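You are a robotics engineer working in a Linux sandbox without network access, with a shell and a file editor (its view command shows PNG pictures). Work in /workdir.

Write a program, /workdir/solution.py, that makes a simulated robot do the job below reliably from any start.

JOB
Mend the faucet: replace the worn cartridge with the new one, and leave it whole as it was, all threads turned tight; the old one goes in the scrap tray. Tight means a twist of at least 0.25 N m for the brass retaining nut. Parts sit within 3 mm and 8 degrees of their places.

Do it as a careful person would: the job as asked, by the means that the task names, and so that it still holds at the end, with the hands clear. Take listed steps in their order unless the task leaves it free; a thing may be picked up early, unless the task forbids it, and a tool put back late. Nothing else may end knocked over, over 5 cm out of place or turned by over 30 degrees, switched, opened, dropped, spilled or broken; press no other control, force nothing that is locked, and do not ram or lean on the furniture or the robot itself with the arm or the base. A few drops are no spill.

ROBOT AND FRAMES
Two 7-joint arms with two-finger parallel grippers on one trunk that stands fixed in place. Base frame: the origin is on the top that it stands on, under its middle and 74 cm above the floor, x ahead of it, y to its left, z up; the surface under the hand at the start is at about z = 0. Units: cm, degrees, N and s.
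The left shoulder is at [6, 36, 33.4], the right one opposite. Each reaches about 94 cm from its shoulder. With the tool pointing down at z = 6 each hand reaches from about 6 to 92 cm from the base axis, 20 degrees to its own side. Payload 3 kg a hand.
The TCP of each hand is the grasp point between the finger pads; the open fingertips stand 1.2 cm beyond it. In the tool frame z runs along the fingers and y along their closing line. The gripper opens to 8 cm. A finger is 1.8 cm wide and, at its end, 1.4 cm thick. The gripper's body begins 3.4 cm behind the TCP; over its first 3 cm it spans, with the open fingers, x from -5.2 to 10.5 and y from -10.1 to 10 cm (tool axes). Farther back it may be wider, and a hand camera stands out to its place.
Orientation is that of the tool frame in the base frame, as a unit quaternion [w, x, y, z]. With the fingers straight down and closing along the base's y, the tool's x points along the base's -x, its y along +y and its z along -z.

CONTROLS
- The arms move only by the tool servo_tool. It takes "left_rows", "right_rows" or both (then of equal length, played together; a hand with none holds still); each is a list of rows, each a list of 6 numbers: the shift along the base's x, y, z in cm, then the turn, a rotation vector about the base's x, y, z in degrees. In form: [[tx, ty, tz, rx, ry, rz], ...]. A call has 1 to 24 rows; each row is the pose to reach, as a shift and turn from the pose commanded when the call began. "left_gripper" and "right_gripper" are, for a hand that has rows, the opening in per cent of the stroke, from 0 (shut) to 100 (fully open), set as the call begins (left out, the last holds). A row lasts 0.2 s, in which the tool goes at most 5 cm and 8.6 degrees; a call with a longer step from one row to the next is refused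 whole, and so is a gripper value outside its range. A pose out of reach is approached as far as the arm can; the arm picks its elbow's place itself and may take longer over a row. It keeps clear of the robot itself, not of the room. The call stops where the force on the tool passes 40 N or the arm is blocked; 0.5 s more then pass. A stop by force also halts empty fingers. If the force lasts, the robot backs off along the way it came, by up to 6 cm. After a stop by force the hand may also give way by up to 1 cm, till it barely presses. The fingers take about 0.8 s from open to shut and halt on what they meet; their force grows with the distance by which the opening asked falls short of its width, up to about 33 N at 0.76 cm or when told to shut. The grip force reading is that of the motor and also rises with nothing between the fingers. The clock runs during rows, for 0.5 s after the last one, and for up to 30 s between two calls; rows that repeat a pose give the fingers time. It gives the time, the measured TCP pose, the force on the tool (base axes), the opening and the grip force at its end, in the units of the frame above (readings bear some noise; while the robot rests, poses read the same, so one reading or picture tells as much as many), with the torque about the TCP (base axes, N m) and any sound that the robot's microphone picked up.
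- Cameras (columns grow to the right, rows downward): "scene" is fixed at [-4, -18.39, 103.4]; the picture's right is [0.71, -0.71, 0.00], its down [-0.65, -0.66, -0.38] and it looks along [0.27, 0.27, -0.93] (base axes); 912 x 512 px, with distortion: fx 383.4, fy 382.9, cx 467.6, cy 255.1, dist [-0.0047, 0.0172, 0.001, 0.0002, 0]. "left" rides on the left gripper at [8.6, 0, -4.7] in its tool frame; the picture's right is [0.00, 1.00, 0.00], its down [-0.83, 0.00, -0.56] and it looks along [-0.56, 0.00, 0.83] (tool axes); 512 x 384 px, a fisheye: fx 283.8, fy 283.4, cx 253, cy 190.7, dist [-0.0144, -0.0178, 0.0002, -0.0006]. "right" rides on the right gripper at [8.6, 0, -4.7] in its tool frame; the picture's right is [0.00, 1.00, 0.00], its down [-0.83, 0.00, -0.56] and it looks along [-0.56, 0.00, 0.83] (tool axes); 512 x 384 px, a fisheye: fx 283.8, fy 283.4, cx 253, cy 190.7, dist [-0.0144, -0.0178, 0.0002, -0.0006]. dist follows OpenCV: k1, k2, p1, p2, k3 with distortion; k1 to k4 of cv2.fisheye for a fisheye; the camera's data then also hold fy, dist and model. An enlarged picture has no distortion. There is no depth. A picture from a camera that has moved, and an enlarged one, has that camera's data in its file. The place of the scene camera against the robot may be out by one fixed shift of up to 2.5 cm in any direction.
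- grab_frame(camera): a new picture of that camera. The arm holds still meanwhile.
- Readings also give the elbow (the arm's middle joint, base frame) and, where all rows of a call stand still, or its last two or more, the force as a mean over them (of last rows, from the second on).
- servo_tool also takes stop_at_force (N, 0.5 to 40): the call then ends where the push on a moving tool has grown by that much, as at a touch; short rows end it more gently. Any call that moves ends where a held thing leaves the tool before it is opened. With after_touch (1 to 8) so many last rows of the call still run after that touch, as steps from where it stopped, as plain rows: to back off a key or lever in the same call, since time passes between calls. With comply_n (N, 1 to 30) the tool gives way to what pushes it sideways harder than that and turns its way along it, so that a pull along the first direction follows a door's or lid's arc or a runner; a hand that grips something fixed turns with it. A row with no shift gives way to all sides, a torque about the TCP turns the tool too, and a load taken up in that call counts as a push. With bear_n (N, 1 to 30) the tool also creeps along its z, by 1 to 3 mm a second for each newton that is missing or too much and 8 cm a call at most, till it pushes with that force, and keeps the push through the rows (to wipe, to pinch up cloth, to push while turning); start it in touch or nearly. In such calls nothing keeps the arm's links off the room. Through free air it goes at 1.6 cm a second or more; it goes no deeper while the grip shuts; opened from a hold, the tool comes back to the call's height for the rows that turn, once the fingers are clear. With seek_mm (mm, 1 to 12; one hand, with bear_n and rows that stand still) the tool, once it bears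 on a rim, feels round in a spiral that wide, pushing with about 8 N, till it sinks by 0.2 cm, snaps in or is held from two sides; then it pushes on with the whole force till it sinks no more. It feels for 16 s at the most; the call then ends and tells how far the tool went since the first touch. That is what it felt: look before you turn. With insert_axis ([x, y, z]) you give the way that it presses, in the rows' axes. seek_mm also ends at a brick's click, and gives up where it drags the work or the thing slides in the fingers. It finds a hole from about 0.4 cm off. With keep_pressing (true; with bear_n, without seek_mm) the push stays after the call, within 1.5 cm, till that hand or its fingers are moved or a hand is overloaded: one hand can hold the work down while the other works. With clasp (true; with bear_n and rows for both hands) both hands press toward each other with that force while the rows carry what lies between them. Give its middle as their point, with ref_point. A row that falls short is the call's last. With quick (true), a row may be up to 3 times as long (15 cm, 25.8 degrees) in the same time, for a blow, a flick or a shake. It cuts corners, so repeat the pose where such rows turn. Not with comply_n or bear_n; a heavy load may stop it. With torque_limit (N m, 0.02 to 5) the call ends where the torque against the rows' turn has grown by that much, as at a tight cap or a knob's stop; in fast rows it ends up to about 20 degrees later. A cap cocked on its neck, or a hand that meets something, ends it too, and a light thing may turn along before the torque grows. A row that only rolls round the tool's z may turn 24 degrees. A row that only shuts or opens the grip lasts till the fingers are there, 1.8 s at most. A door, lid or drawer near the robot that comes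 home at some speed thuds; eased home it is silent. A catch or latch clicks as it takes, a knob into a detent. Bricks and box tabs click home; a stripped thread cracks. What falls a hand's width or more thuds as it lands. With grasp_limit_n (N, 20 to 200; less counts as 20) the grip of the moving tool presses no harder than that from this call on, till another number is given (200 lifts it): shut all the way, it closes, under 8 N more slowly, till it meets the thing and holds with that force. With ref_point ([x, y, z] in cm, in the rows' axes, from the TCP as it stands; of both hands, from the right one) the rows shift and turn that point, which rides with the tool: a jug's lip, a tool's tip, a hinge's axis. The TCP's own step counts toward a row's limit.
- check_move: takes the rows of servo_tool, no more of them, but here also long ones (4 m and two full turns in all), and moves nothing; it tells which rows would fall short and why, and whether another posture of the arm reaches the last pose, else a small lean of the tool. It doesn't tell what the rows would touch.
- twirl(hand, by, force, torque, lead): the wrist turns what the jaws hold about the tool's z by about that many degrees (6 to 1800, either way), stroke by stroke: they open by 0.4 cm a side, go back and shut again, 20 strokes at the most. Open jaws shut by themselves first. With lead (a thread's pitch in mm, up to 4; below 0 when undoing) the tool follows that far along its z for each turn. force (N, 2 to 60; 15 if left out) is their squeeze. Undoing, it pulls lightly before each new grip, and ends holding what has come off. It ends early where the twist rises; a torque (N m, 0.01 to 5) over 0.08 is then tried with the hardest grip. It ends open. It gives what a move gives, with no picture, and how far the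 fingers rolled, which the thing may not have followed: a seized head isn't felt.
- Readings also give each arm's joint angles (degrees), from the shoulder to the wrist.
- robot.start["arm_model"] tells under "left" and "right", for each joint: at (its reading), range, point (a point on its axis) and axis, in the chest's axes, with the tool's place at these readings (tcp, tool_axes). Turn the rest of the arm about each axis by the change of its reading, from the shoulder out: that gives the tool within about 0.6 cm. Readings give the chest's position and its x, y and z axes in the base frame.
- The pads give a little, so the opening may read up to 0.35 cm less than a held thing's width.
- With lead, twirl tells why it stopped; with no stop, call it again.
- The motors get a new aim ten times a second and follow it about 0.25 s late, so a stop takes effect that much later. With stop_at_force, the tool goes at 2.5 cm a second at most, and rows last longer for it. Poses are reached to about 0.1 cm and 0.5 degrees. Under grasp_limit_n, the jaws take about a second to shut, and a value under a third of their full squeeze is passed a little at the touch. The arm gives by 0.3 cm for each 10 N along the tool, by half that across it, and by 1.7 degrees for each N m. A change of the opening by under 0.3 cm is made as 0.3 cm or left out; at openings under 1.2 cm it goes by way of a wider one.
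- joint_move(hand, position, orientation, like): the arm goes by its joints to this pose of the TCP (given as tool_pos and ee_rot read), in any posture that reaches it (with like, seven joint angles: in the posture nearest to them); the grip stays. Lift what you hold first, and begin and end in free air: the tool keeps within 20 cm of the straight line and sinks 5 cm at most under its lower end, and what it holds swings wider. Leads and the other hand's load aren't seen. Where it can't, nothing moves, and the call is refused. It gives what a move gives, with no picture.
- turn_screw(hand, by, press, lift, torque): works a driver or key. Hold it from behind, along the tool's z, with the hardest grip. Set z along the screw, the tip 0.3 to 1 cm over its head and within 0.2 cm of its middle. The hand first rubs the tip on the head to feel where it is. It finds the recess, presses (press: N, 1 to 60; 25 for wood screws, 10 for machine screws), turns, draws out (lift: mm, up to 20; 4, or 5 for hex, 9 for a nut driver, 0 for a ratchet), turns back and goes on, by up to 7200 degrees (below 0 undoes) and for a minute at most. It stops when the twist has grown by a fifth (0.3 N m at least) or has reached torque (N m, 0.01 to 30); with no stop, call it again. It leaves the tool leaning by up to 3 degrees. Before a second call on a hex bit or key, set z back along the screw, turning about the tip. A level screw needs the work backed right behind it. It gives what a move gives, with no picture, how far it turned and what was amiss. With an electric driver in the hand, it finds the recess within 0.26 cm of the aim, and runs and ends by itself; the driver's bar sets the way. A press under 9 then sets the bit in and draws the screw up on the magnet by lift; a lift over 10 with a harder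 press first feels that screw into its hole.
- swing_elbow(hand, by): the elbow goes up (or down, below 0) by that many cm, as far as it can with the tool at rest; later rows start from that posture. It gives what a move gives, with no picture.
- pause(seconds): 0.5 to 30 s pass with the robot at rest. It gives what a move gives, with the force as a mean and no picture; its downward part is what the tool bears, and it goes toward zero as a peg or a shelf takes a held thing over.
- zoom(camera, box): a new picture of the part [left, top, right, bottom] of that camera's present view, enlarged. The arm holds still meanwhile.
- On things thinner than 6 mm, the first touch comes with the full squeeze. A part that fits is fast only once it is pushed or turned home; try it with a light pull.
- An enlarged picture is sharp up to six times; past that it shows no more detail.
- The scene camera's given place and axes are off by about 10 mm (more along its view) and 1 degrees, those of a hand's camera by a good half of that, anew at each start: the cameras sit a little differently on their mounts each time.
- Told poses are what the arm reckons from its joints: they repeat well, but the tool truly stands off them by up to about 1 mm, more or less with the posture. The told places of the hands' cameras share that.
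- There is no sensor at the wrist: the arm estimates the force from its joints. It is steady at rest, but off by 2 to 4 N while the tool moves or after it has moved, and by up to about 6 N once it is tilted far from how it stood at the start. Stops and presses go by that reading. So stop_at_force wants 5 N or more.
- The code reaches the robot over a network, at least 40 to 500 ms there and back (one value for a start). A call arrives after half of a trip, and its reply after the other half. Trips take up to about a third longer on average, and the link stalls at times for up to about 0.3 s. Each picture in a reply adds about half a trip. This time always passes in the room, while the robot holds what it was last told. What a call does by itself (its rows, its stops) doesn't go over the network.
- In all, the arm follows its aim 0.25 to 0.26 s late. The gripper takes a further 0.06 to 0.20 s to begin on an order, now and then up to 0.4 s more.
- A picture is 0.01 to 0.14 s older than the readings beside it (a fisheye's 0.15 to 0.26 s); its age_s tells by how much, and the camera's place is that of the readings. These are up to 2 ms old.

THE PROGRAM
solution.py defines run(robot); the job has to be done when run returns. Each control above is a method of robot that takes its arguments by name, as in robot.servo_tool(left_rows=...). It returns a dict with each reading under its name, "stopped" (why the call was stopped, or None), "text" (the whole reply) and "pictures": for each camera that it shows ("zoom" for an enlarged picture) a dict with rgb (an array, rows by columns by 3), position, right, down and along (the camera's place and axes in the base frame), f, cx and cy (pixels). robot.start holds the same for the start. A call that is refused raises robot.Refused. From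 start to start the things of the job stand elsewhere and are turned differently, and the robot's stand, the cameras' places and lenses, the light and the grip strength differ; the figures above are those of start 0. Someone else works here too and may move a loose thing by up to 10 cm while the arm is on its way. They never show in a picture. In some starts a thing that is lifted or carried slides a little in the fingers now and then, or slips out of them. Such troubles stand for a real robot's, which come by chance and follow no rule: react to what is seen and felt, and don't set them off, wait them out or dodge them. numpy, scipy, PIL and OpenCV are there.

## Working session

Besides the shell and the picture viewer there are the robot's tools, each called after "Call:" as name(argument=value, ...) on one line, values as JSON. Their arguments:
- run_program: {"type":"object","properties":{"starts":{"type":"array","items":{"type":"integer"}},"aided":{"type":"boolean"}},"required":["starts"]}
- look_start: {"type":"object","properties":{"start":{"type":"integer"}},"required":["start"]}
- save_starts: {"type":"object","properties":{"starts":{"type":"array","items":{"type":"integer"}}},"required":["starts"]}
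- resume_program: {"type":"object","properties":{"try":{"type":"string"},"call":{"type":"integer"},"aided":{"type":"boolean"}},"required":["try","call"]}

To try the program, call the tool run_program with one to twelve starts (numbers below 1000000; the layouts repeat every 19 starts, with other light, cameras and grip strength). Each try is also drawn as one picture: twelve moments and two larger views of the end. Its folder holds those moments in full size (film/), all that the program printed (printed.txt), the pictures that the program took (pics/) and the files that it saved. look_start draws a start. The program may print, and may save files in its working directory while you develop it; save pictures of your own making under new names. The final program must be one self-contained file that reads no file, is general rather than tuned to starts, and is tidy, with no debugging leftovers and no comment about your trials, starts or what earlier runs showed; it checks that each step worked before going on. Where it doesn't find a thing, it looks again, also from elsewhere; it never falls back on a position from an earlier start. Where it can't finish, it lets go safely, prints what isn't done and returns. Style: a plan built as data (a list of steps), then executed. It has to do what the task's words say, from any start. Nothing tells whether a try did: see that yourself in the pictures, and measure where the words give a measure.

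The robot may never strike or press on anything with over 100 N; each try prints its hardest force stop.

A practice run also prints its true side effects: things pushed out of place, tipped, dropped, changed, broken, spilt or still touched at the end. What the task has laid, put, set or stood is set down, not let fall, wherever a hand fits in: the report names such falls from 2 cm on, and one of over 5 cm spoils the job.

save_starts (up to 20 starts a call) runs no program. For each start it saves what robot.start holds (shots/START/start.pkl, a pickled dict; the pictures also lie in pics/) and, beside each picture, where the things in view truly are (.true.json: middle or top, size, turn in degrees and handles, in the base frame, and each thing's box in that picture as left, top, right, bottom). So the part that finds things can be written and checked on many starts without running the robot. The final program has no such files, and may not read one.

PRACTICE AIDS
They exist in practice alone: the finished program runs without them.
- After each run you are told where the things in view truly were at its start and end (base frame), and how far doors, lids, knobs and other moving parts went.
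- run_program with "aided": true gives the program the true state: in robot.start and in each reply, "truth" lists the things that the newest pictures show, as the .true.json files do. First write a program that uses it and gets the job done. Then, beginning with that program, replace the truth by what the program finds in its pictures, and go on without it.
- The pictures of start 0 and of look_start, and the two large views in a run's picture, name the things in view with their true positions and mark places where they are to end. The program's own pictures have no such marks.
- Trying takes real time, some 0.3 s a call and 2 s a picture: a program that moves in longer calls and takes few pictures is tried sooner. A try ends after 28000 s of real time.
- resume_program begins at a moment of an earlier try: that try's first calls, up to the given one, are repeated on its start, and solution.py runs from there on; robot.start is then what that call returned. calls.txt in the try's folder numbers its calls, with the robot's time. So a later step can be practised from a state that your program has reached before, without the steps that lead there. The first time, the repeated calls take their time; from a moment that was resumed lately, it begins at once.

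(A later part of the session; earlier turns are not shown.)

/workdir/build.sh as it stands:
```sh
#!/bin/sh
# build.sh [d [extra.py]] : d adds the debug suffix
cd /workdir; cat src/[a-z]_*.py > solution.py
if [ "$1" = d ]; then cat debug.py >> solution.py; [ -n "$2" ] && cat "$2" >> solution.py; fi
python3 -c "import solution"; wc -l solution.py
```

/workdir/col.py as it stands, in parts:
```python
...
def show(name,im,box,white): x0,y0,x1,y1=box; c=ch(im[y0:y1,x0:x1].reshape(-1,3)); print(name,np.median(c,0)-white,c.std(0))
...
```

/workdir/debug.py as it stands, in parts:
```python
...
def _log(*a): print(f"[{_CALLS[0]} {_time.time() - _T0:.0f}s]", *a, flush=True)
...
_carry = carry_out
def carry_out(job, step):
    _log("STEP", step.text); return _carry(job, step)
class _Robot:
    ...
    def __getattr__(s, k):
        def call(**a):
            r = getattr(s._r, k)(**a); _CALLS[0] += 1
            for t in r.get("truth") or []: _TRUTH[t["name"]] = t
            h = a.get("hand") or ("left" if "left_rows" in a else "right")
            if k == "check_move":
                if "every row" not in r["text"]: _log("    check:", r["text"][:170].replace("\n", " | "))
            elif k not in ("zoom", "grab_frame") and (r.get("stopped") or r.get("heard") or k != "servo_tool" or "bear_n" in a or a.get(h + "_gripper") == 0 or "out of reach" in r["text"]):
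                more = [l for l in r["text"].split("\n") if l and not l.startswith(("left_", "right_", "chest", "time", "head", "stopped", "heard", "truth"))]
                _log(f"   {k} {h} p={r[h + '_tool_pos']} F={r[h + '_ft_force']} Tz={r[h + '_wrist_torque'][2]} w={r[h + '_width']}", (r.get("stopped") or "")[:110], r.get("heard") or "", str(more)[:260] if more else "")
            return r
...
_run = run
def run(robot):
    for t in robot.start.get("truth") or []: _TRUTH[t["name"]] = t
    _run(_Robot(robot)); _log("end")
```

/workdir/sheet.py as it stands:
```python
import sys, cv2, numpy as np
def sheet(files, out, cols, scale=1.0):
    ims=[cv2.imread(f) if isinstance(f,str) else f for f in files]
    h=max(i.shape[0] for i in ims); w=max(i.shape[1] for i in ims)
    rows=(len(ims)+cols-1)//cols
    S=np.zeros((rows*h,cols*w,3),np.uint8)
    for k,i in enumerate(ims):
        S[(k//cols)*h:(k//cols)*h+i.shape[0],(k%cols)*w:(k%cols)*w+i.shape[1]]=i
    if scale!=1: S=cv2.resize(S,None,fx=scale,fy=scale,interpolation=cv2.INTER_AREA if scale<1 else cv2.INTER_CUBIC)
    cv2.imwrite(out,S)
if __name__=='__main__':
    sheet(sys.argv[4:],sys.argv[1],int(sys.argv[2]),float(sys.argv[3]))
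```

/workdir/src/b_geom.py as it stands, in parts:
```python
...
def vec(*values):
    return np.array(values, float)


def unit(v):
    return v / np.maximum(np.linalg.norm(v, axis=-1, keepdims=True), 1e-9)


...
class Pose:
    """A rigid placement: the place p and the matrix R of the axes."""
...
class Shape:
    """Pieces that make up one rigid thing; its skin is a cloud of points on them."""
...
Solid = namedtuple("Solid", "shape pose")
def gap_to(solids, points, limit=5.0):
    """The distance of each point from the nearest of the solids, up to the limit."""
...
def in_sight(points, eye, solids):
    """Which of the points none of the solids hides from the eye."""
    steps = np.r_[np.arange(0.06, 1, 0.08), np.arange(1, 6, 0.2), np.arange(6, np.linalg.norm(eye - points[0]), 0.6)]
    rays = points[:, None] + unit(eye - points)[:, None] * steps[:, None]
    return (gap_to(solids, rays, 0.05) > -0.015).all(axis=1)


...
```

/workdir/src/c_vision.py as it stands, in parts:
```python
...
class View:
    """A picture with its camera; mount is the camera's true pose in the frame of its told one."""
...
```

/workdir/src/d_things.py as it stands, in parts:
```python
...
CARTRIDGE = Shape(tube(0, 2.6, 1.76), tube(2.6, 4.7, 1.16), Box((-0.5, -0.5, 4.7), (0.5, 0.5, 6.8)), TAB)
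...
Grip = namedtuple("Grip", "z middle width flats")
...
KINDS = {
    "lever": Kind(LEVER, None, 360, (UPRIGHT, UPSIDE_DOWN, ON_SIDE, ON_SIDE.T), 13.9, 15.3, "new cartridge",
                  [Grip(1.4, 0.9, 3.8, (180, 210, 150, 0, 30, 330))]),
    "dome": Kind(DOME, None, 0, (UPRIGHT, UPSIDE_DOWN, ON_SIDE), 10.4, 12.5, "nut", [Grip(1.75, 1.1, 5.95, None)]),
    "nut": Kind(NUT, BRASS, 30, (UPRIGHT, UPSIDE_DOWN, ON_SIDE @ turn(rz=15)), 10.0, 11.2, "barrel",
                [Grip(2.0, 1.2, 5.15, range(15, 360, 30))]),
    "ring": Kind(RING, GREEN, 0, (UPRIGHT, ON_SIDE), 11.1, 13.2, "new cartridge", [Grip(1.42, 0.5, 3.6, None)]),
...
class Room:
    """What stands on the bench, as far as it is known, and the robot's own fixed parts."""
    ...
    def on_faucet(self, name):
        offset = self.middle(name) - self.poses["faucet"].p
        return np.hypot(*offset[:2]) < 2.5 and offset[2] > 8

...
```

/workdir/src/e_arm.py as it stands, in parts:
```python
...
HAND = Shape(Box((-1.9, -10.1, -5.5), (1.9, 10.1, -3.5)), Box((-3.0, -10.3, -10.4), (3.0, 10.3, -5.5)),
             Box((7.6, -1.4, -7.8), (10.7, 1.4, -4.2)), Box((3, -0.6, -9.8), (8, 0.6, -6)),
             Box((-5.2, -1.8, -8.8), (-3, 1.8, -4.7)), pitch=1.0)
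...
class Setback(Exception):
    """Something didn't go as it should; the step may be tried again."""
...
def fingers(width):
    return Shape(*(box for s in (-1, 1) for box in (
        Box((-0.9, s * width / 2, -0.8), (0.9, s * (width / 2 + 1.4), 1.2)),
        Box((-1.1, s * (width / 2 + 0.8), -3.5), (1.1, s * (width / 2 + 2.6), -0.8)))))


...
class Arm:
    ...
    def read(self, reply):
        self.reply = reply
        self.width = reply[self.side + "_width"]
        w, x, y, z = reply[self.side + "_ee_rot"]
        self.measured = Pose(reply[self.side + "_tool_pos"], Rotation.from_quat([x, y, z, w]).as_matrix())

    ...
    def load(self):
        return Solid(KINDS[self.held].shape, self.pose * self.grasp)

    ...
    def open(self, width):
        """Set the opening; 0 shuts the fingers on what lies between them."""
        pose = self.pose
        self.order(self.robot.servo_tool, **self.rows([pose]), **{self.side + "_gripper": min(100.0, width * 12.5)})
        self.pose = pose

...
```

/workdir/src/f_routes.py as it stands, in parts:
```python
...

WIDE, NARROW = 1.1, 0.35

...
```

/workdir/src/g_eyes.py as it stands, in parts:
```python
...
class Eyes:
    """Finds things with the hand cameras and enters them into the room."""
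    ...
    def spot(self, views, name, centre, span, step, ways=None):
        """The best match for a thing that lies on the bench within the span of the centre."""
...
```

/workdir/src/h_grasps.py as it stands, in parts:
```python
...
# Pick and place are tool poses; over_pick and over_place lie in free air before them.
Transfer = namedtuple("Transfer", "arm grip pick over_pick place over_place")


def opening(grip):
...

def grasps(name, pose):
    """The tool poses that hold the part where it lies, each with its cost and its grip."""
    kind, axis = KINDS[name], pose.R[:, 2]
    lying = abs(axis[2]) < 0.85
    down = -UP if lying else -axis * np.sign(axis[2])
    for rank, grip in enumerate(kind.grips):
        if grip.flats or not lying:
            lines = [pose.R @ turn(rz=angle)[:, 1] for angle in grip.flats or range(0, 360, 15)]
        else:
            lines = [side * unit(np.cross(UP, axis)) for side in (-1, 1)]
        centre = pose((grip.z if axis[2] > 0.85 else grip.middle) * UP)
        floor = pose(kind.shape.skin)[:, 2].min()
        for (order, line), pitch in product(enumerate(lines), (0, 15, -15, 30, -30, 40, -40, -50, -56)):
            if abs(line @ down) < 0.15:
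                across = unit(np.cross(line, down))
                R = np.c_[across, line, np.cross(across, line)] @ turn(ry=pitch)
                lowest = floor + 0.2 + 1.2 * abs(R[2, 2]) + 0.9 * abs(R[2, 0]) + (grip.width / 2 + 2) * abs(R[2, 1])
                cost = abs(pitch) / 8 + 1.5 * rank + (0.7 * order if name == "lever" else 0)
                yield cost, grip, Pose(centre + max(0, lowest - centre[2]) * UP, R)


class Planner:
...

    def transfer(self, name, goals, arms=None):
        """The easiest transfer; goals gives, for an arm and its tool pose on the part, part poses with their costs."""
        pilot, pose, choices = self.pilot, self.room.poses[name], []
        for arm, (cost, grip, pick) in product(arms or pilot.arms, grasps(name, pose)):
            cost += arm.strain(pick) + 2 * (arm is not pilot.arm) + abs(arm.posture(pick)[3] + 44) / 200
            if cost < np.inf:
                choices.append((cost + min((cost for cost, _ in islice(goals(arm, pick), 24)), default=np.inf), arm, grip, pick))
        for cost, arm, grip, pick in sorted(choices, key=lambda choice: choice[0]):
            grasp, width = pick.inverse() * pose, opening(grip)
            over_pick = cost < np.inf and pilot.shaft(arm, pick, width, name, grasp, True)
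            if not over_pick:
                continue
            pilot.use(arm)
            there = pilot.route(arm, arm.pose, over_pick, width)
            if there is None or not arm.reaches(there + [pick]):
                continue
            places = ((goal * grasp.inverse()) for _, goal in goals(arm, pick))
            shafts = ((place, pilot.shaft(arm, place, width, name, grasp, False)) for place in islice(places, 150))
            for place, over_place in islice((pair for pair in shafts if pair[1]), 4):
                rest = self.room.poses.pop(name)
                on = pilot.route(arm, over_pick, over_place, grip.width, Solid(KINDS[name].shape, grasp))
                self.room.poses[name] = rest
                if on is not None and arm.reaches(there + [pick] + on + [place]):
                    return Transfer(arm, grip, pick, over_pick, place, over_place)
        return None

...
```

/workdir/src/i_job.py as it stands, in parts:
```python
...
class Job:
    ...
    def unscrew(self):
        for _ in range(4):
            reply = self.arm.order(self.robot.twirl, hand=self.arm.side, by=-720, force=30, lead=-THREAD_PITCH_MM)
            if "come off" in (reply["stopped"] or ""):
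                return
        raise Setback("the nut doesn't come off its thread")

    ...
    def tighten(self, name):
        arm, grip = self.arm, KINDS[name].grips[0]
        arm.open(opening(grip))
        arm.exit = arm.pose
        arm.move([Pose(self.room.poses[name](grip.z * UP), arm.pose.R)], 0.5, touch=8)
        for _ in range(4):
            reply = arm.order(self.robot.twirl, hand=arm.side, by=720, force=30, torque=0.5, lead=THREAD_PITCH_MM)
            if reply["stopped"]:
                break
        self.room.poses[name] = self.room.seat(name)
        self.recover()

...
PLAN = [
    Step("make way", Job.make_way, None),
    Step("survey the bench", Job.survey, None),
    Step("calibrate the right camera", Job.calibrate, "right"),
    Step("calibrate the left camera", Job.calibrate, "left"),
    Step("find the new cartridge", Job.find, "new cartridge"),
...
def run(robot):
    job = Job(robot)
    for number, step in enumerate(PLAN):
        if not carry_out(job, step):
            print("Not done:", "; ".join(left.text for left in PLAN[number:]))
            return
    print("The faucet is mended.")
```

Call:
run_program(starts=[3], aided=true)

```text
start 3: the program ran to its end; ended at 149 s after 86 calls; force stops 0; side effects: none; picture: runs/015_start3/film.png
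truly, at the start (base frame, cm): cartridge middle [18.7, -14.3, 3.4], turned -109.0 degrees; faucet lever middle [19.2, 0.0, 14.8], turned -90.0 degrees; trim dome middle [22.5, 0.0, 11.9], turned -90.0 degrees; scrap tray top [22.5, 20.0, 0.4], turned -90.0 degrees; leaflet middle [50.2, 6.5, 13.3], turned -102.0 degrees
truly, at the end (base frame, cm): cartridge middle [18.7, -14.3, 3.4], turned -109.0 degrees; faucet lever middle [19.2, 0.0, 14.8], turned -90.0 degrees; trim dome middle [22.5, 0.0, 11.9], turned -90.0 degrees; scrap tray top [22.5, 20.0, 0.4], turned -90.0 degrees; scrap tray middle [22.5, 20.0, 1.5], turned -90.0 degrees; leaflet middle [50.2, 6.5, 13.3], turned -102.0 degrees
[0 0s] STEP make way
[4 7s] STEP survey the bench
[10 74s]   j001 faucet: [22.57  0.04  0.03] y0.1 l0.4 sup 0.68 
[10 89s]   j002 tray: [22.57 20.06  0.01] y0.3 l0.3 sup 0.83 err [0.08 0.07 0.01] yaw 0
[10 103s]   j003 leaflet: [50.29  6.47  0.18] y-11.4 l0.4 sup 0.97 err [-1.92  0.29  0.12] yaw 1
[10 103s] STEP calibrate the right camera
[44 178s]  mount [-0.02 -0.25  0.23] [ 0.22 -0.09  0.11] views 10 lens [ 8.6   0.   -4.75] grey [-0.02  0.02]
[44 181s]   j004 tray: [22.7  19.9  -0.12] y-0.0 l0.3 sup 0.77 err [ 0.21 -0.09 -0.12] yaw -0
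[44 184s]   j005 faucet: [22.63 -0.08  0.01] y-0.5 l0.7 sup 0.76 
[44 186s]   j006 leaflet: [50.3   6.28  0.04] y-11.8 l1.3 sup 0.94 err [-2.14  0.19 -0.06] yaw 0
[44 190s]   j007 dome: [22.53 -0.07 10.39] y-0.9 l1.2 sup 0.88 err [ 0.06 -0.04  0.03] yaw -1
[44 191s] STEP calibrate the left camera
[80 265s]  mount [-0.04  0.53  0.86] [ 0.87  0.06 -0.36] views 10 lens [ 8.62  0.03 -4.71] grey [-0.02  0.01]
[80 265s] STEP find the new cartridge
[80 272s]   j008 new cartridge: [ 18.78 -14.62  -0.7 ] y63.4 l0.9 sup 0.69 err [ 0.02 -0.45 -0.69] yaw 82
[86 296s]   j009 new cartridge: [ 18.93 -14.32  -0.15] y-19.1 l0.5 sup 0.89 err [ 0.05  0.07 -0.15] yaw -0
[86 300s]   j010 new cartridge: [ 20.03 -13.28   1.42] y-40.7 l90.6 sup 0.29 err [-1.09 -1.38 -1.83] yaw -22
The faucet is mended.
[86 301s] end
```

```bash
cd /workdir && cat > show.py <<'EOF'
import sys,glob,cv2
from sheet import sheet
# show.py run cols scale n1 n2 a-b ... : sheet of the judge overlays
d=glob.glob(f'/workdir/runs/{sys.argv[1]}*')[0]; ims=[]
for a in sys.argv[4:]:
    lo,hi=(a.split('-')+[a])[:2]
    for n in range(int(lo),int(hi)+1):
        im=cv2.imread(f'{d}/j{n:03d}.jpg')
        if im is not None: ims+=[im[:,i:i+512] for i in range(0,im.shape[1],512)]
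sheet(ims,'/workdir/v/a.png',int(sys.argv[2]),float(sys.argv[3]))
EOF
python3 show.py 015 5 .75 4 5 6 7 9; ./build.sh d
```

```text
1450 solution.py
```

View /workdir/v/a.png

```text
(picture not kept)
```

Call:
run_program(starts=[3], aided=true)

```text
start 3: the program ran to its end; ended at 482 s after 160 calls; force stops 0; side effects: none; picture: runs/016_start3/film.png
truly, at the start (base frame, cm): cartridge middle [18.7, -14.3, 3.4], turned -109.0 degrees; faucet lever middle [19.2, 0.0, 14.8], turned -90.0 degrees; trim dome middle [22.5, 0.0, 11.9], turned -90.0 degrees; scrap tray top [22.5, 20.0, 0.4], turned -90.0 degrees; leaflet middle [50.2, 6.5, 13.3], turned -102.0 degrees
truly, at the end (base frame, cm): cartridge middle [18.7, -14.3, 3.4], turned -109.0 degrees; pressure ring middle [22.5, 0.1, 11.6], turned -103.0 degrees; faucet lever middle [35.2, 7.5, 1.1], turned 44.0 degrees; brass retaining nut middle [22.5, 0.0, 11.5], turned 64.0 degrees; trim dome middle [32.9, 17.3, 1.6], turned -90.0 degrees; worn cartridge middle [22.3, 0.1, 11.9], turned -85.0 degrees; scrap tray top [22.5, 20.0, 0.4], turned -90.0 degrees; scrap tray middle [22.5, 20.0, 1.5], turned -90.0 degrees; leaflet middle [50.2, 6.5, 13.3], turned -102.0 degrees
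398s]  plan nut (2 calls): left w5.15 pick [22.54 -0.04 12.  ] y-105 l30 -> [10.5 12.5  2. ] y-15 l30
[131 408s]   j017 nut: [22.54  0.2  10.  ] y-0.3 l0.2 sup 0.94 err [0.05 0.2  0.05] yaw -0
[134 475s]    twirl left p=[21.6, -1.65, 14.24] F=[-2.2, -2.5, 0.4] Tz=0.13 w=0.0 the grip shut on nothing  ['fingers rolled: -81.0', 'strokes: 3']
[135 481s]    twirl left p=[21.6, -1.65, 14.24] F=[-2.2, -2.4, 0.3] Tz=0.14 w=0.0 the jaws are shut, and hold nothing  ['fingers rolled: 0.0', 'strokes: 0']
[136 486s]    twirl left p=[21.6, -1.65, 14.24] F=[-2.2, -2.2, 0.4] Tz=0.14 w=0.0 the jaws are shut, and hold nothing  ['fingers rolled: 0.0', 'strokes: 0']
[137 491s]    twirl left p=[21.6, -1.65, 14.24] F=[-2.2, -2.3, 0.4] Tz=0.13 w=0.0 the jaws are shut, and hold nothing  ['fingers rolled: 0.0', 'strokes: 0']
unscrew the nut: the nut doesn't come off its thread
[145 509s]   j018 nut: [22.58  0.16 10.06] y13.5 l0.4 sup 0.95 err [0.07 0.16 0.01] yaw -121
[147 512s]  plan nut (2 calls): left w5.15 pick [22.57  0.16 12.06] y178 l15 -> [10.5  7.5  2. ] y178 l15
[152 524s]   j019 nut: [22.64  0.15 10.04] y13.3 l0.3 sup 0.90 err [ 0.15  0.15 -0.01] yaw -121
[155 586s]    twirl left p=[23.38, -0.02, 14.4] F=[-0.6, -3.9, 1.7] Tz=-0.01 w=0.97 the grip shut on nothing  ['fingers rolled: -361.0', 'strokes: 3']
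[156 694s]    twirl left p=[23.08, 0.28, 15.93] F=[-0.5, -2.9, 2.1] Tz=-0.11 w=1.68 it turns too hard, or the strokes slip, at about 0.44 N m  ['fingers rolled: -269.0', 'strokes: 10']
[157 734s]    twirl left p=[22.82, 0.09, 15.91] F=[-1.0, -3.5, 0.9] Tz=-0.12 w=2.18 it turns too hard, or the strokes slip, at about 0.41 N m  ['fingers rolled: -95.0', 'strokes: 4']
[158 775s]    twirl left p=[22.87, 0.15, 16.08] F=[-1.6, -2.6, 2.1] Tz=-0.1 w=1.97 it turns too hard, or the strokes slip, at about 0.67 N m  ['fingers rolled: -79.0', 'strokes: 5']
unscrew the nut: the nut doesn't come off its thread
[160 783s]    servo_tool left p=[22.71, 0.16, 16.51] F=[0.3, -2.7, 1.8] Tz=-0.06 w=6.78   ["left hand out of reach, approached as far as the arm can: row 11 (row 11: the arm would meet the robot's body; short by 0.1 cm and 9.0 degrees)", "left joints allow a turn about the tool's z of: [350.0, 0.0]"]
unscrew the nut: the left arm fell short: out of reach
Not done: unscrew the nut; take off the ring; put the worn cartridge in the tray; put in the new cartridge; put on the ring; put on the nut; tighten the nut; snap on the dome; put on the lever; take the hands away
[160 783s] end
```

```bash
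cd /workdir
sed -n 15,40p runs/016_start3/printed.txt | cut -c1-250
```

```text
[80 246s]   j008 new cartridge: [ 18.89 -14.47  -0.17] y-22.1 l1.3 sup 0.71 err [ 0.06 -0.04 -0.17] yaw -3
[86 268s]   j009 new cartridge: [ 18.99 -14.29  -0.03] y-19.2 l0.7 sup 0.86 err [ 0.11  0.12 -0.03] yaw -0
[86 272s]   j010 new cartridge: [ 18.27 -15.06   1.75] y-174.5 l91.5 sup 0.24 err [ 1.96  1.66 -1.54] yaw -155
[86 272s] STEP take off the lever
[88 281s]  plan lever (2 calls): left w3.8 pick [22.44 -0.04 15.3 ] y180 l4 -> [33.  10.   1.4] y-45 l0
[92 288s]   j011 lever: [22.55  0.14 13.83] y0.8 l4.4 sup 0.84 err [ 0.02  0.08 -0.12] yaw 1
[95 297s]    servo_tool left p=[22.5, 0.01, 15.22] F=[-0.7, -1.0, 3.1] Tz=0.17 w=3.77   ["left joints allow a turn about the tool's z of: [140.0, -220.0]"]
[101 318s]   j012 lever: [33.18  9.91  4.04] y134.1 l0.4 sup 0.72 err [ 0.04  0.17 -0.06] yaw 1
[103 327s]    servo_tool left p=[32.86, 9.97, 1.34] F=[-1.1, -2.0, 2.8] Tz=0.07 w=3.77 stopped in row 9 (left hand): the force on the tool changed by as much as was asked; the commanded pose now li  ["left joints allow a turn about the tool's z of: [
[106 334s]   j013 lever: [32.95  9.99 -0.05] y133.1 l0.2 sup 0.75 err [-0.02  0.11 -0.05] yaw -1
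[106 334s] STEP take off the dome
[108 338s]  plan dome (2 calls): left w5.95 pick [22.54 -0.04 12.15] y-150 l0 -> [33.   17.5   1.75] y-150 l0
[112 346s]   j014 dome: [22.64  0.2  10.33] y-0.3 l0.2 sup 0.78 err [ 0.15  0.2  -0.02] yaw -0
[115 356s]    servo_tool left p=[22.58, 0.1, 12.1] F=[-0.7, -2.4, 1.5] Tz=-0.03 w=6.08   ["left joints allow a turn about the tool's z of: [170.0, -250.0]"]
[116 360s]    servo_tool left p=[22.57, 0.11, 12.89] F=[-1.4, -1.7, 0.9] Tz=-0.05 w=6.08  pop ["left joints allow a turn about the tool's z of: [120.0, -250.0]"]
[120 377s]   j015 dome: [32.97 17.5   3.99] y-0.4 l2.0 sup 0.77 err [ 0.04  0.16 -0.06] yaw -0
[122 387s]    servo_tool left p=[33.06, 17.42, 1.77] F=[0.2, -1.5, 1.4] Tz=0.01 w=6.08 stopped in row 9 (left hand): the force on the tool changed by as much as was asked; the commanded pose now li  ["left joints allow a turn about the tool's z of: [
[125 392s]   j016 dome: [33.03 17.43 -0.03] y-0.4 l0.4 sup 0.79 err [ 0.13  0.13 -0.08] yaw -0
[125 392s] STEP unscrew the nut
[127 398s]  plan nut (2 calls): left w5.15 pick [22.54 -0.04 12.  ] y-105 l30 -> [10.5 12.5  2. ] y-15 l30
[131 408s]   j017 nut: [22.54  0.2  10.  ] y-0.3 l0.2 sup 0.94 err [0.05 0.2  0.05] yaw -0
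[134 475s]    twirl left p=[21.6, -1.65, 14.24] F=[-2.2, -2.5, 0.4] Tz=0.13 w=0.0 the grip shut on nothing  ['fingers rolled: -81.0', 'strokes: 3']
[135 481s]    twirl left p=[21.6, -1.65, 14.24] F=[-2.2, -2.4, 0.3] Tz=0.14 w=0.0 the jaws are shut, and hold nothing  ['fingers rolled: 0.0', 'strokes: 0']
[136 486s]    twirl left p=[21.6, -1.65, 14.24] F=[-2.2, -2.2, 0.4] Tz=0.14 w=0.0 the jaws are shut, and hold nothing  ['fingers rolled: 0.0', 'strokes: 0']
[137 491s]    twirl left p=[21.6, -1.65, 14.24] F=[-2.2, -2.3, 0.4] Tz=0.13 w=0.0 the jaws are shut, and hold nothing  ['fingers rolled: 0.0', 'strokes: 0']
unscrew the nut: the nut doesn't come off its thread
```

```bash
cd /workdir && head -5 runs/016_start3/calls.txt | cut -c1-200; tail -3 runs/016_start3/calls.txt | cut -c1-200; python3 - <<'EOF'
import re
def sub(f,a,b,n=1):
    s=open(f).read(); assert a in s,(f,a); open(f,'w').write(s.replace(a,b))
sub('src/b_geom.py','''    steps = np.r_[np.arange(0.06, 1, 0.08), np.arange(1, 6, 0.2), np.arange(6, np.linalg.norm(eye - points[0]), 0.6)]
    rays = points[:, None] + unit(eye - points)[:, None] * steps[:, None]
    return (gap_to(solids, rays, 0.05) > -0.015).all(axis=1)
''','''    centre, seen = points.mean(axis=0), np.ones(len(points), bool)
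    radius = np.linalg.norm(points - centre, axis=1).max() + 1
    steps = np.r_[np.arange(0.06, 0.7, 0.08), np.arange(0.7, 6, 0.25), np.arange(6, np.linalg.norm(eye - centre), 0.8)]
    core = centre + unit(eye - centre) * steps[:, None]
    for solid in solids:
        near = steps[gap_to([solid], core, radius) < radius]
        if len(near) and seen.any():
            rays = points[seen, None] + unit(eye - points[seen])[:, None] * near[:, None]
            seen[seen] = (gap_to([solid], rays, 0.05) > -0.015).all(axis=1)
    return seen
''')
sub('src/d_things.py','Grip(1.75, 1.1, 5.95, None)','Grip(1.8, 1.1, 6.05, None)')
sub('src/d_things.py','Grip(2.0, 1.2, 5.15','Grip(2.2, 1.2, 5.15')
sub('src/f_routes.py','WIDE, NARROW = 1.1, 0.35','WIDE, NARROW = 1.1, 0.25')
sub('src/h_grasps.py','def grasps(name, pose):','def grasps(name, pose, pitches):')
sub('src/h_grasps.py','product(enumerate(lines), (0, 15, -15, 30, -30, 40, -40, -50, -56))','product(enumerate(lines), pitches)')
sub('src/h_grasps.py','''        for arm, (cost, grip, pick) in product(arms or pilot.arms, grasps(name, pose)):''','''        straight = self.room.on_faucet(name) and KINDS[name].shape is not CARTRIDGE
        for arm, (cost, grip, pick) in product(pilot.arms, grasps(name, pose, (0,) if straight else PITCHES)):''')
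sub('src/h_grasps.py','def transfer(self, name, goals, arms=None):','def transfer(self, name, goals):')
sub('src/h_grasps.py','''over_place")
''','''over_place")
PITCHES = (0, 15, -15, 30, -30, 40, -40, -50, -56)
''')
sub('src/i_job.py','''            if "come off" in (reply["stopped"] or ""):
                return
        raise Setback("the nut doesn't come off its thread")''','''            if reply["stopped"]:
                break
        if "come off" not in (reply["stopped"] or ""):
            raise Setback(f"the nut doesn't come off its thread: {reply['stopped']}")''')
s=open('debug.py').read()
s=s.replace('''    _log("STEP", step.text); return _carry(job, step)''','''    _log("STEP", PLAN_ALL.index(step), step.text); pp = lambda p: (p.p.tolist(), p.R.tolist())
    if _STATE and not job.room.poses:
        job.room.poses = {k: Pose(*v) for k, v in _STATE["room"].items()}; job.pilot.arm = job.pilot.arms[_STATE["arm"]]
        for a, (m, l, g) in zip(job.pilot.arms, _STATE["arms"]): a.mount = Pose(*m); a.lens = Pose(*l); a.lenses = [a.lens] * 20; a.grey = vec(*g)
    _pickle.dump(dict(calls=_CALLS[0], room={k: pp(v) for k, v in job.room.poses.items()}, arm=job.pilot.arms.index(job.arm), head=list(map(float, job.robot.start["pictures"]["scene"]["position"])),
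        arms=[(pp(a.mount), pp(a.lens), list(map(float, a.grey))) for a in job.pilot.arms]), open(f"state{PLAN_ALL.index(step)}.pkl", "wb"))
    return _carry(job, step)
PLAN_ALL = list(PLAN); _STATE = None''')
s=s.replace('''    _run(_Robot(robot)); _log("end")''','''    r = _Robot(robot)
    if _STATE:
        r.start = dict(robot.start); pics = {"scene": {"position": _STATE["head"]}}
        for h in ("left", "right"): reply = r.grab_frame(camera=h); pics[h] = reply["pictures"][h]
        r.start = {**reply, "pictures": pics}; _CALLS[0] += _STATE["calls"]
    _run(r); _log("end")''')
s=s.replace('''"stopped", "heard", "truth"))]''','''"stopped", "heard", "truth", "left joints", "right joints"))]''')
open('debug.py','w').write(s)
EOF
cat > resume.py <<'EOF'
import sys,glob,pickle,os
# resume.py RUN STEP [LAST_STEP] [extra.py]
d=glob.glob(f'/workdir/runs/{sys.argv[1]}*')[0]; st=pickle.load(open(f'{d}/state{sys.argv[2]}.pkl','rb'))
last=int(sys.argv[3])+1 if len(sys.argv)>3 else 99
open('/workdir/stop.py','w').write(f'_STATE = {st!r}\nPLAN = PLAN[{sys.argv[2]}:{last}]\n'+(open(sys.argv[4]).read() if len(sys.argv)>4 else ''))
os.system('/workdir/build.sh d stop.py'); print('try',os.path.basename(d),'call',st['calls'])
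EOF
cat >> dev.py <<'EOF'
import types
def J(run,n):
    """a judged moment: (data, views, room, eyes)"""
    d=pickle.load(open(glob.glob(f'/workdir/runs/{run}*')[0]+f'/j{n:03d}.pkl','rb'))
    room=Room((-4,0,100)); room.poses={k:Pose(*v) for k,v in d['room'].items()}; V=[]
    for pic,m,grey,f in d['views']:
        own=[Solid(s,Pose(*p)) for s,p in zip([fingers(round(d['width'],1)),Shape(HAND.pieces[0],pitch=9),KINDS[d['held'] or 'ring'].shape],f)]
        V.append(View({**pic,'rgb':cv2.imdecode(pic['rgb'],1)},Pose(*m),grey,own))
    return d,V,room,Eyes(types.SimpleNamespace(room=room))
EOF
cat > t1.py <<'EOF'
from dev import *
import cProfile,pstats
d,V,room,E=J('016',1)
def f():
    for n,s in (('faucet',.7),('tray',.7),('leaflet',1.5)):
        t=time.time(); m=E.spot(V,n,vec(28,0,0),36,s); print(n,m.pose.p,m.support,time.time()-t); room.poses[n]=m.pose
cProfile.run('f()','/tmp/p'); pstats.Stats('/tmp/p').sort_stats('cumtime').print_stats(14)
EOF
python3 t1.py | cut -c1-150
```

```text
1 1.1 s servo_tool
2 3.4 s servo_tool
3 4.8 s servo_tool
4 7.3 s servo_tool
5 10.8 s servo_tool
158 477.4 s twirl
159 478.7 s servo_tool
160 481.6 s servo_tool
faucet [22.552  0.07   0.029] 0.6473769 13.161043405532837
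tray [22.549 20.124 -0.012] 0.79336756 2.330043077468872
leaflet [50.273  6.513  0.19 ] 0.96648616 5.88757586479187
Sun Dec 27 08:35:41 2026    /tmp/p

         8091219 function calls (7960425 primitive calls) in 21.379 seconds

   Ordered by: cumulative time
   List reduced from 270 to 14 due to restriction <14>

   ncalls  tottime  percall  cumtime  percall filename:lineno(function)
        1    0.000    0.000   21.379   21.379 {built-in method builtins.exec}
        1    0.000    0.000   21.379   21.379 <string>:1(<module>)
        1    0.001    0.001   21.379   21.379 /workdir/t1.py:4(f)
        3    0.006    0.002   21.378    7.126 /workdir/src/g_eyes.py:47(spot)
        3    0.009    0.003   18.060    6.020 /workdir/src/c_vision.py:135(search)
      807    0.580    0.001   18.037    0.022 /workdir/src/c_vision.py:118(rate)
     2673    0.040    0.000   15.577    0.006 /workdir/src/c_vision.py:86(outline)
     2679    1.149    0.000   10.580    0.004 /workdir/src/b_geom.py:194(in_sight)
    28672    2.098    0.000    9.057    0.000 /workdir/src/b_geom.py:183(gap_to)
12138/2673    0.034    0.000    5.044    0.002 /workdir/src/b_geom.py:70(joined)
    12138    0.030    0.000    5.022    0.000 /workdir/src/c_vision.py:89(<genexpr>)
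     5055    0.310    0.000    3.657    0.001 /workdir/src/b_geom.py:159(edges)
        3    0.000    0.000    3.201    1.067 /workdir/src/g_eyes.py:36(judge)
   261076    3.201    0.000    3.201    0.000 {method 'reduce' of 'numpy.ufunc' objects}
```

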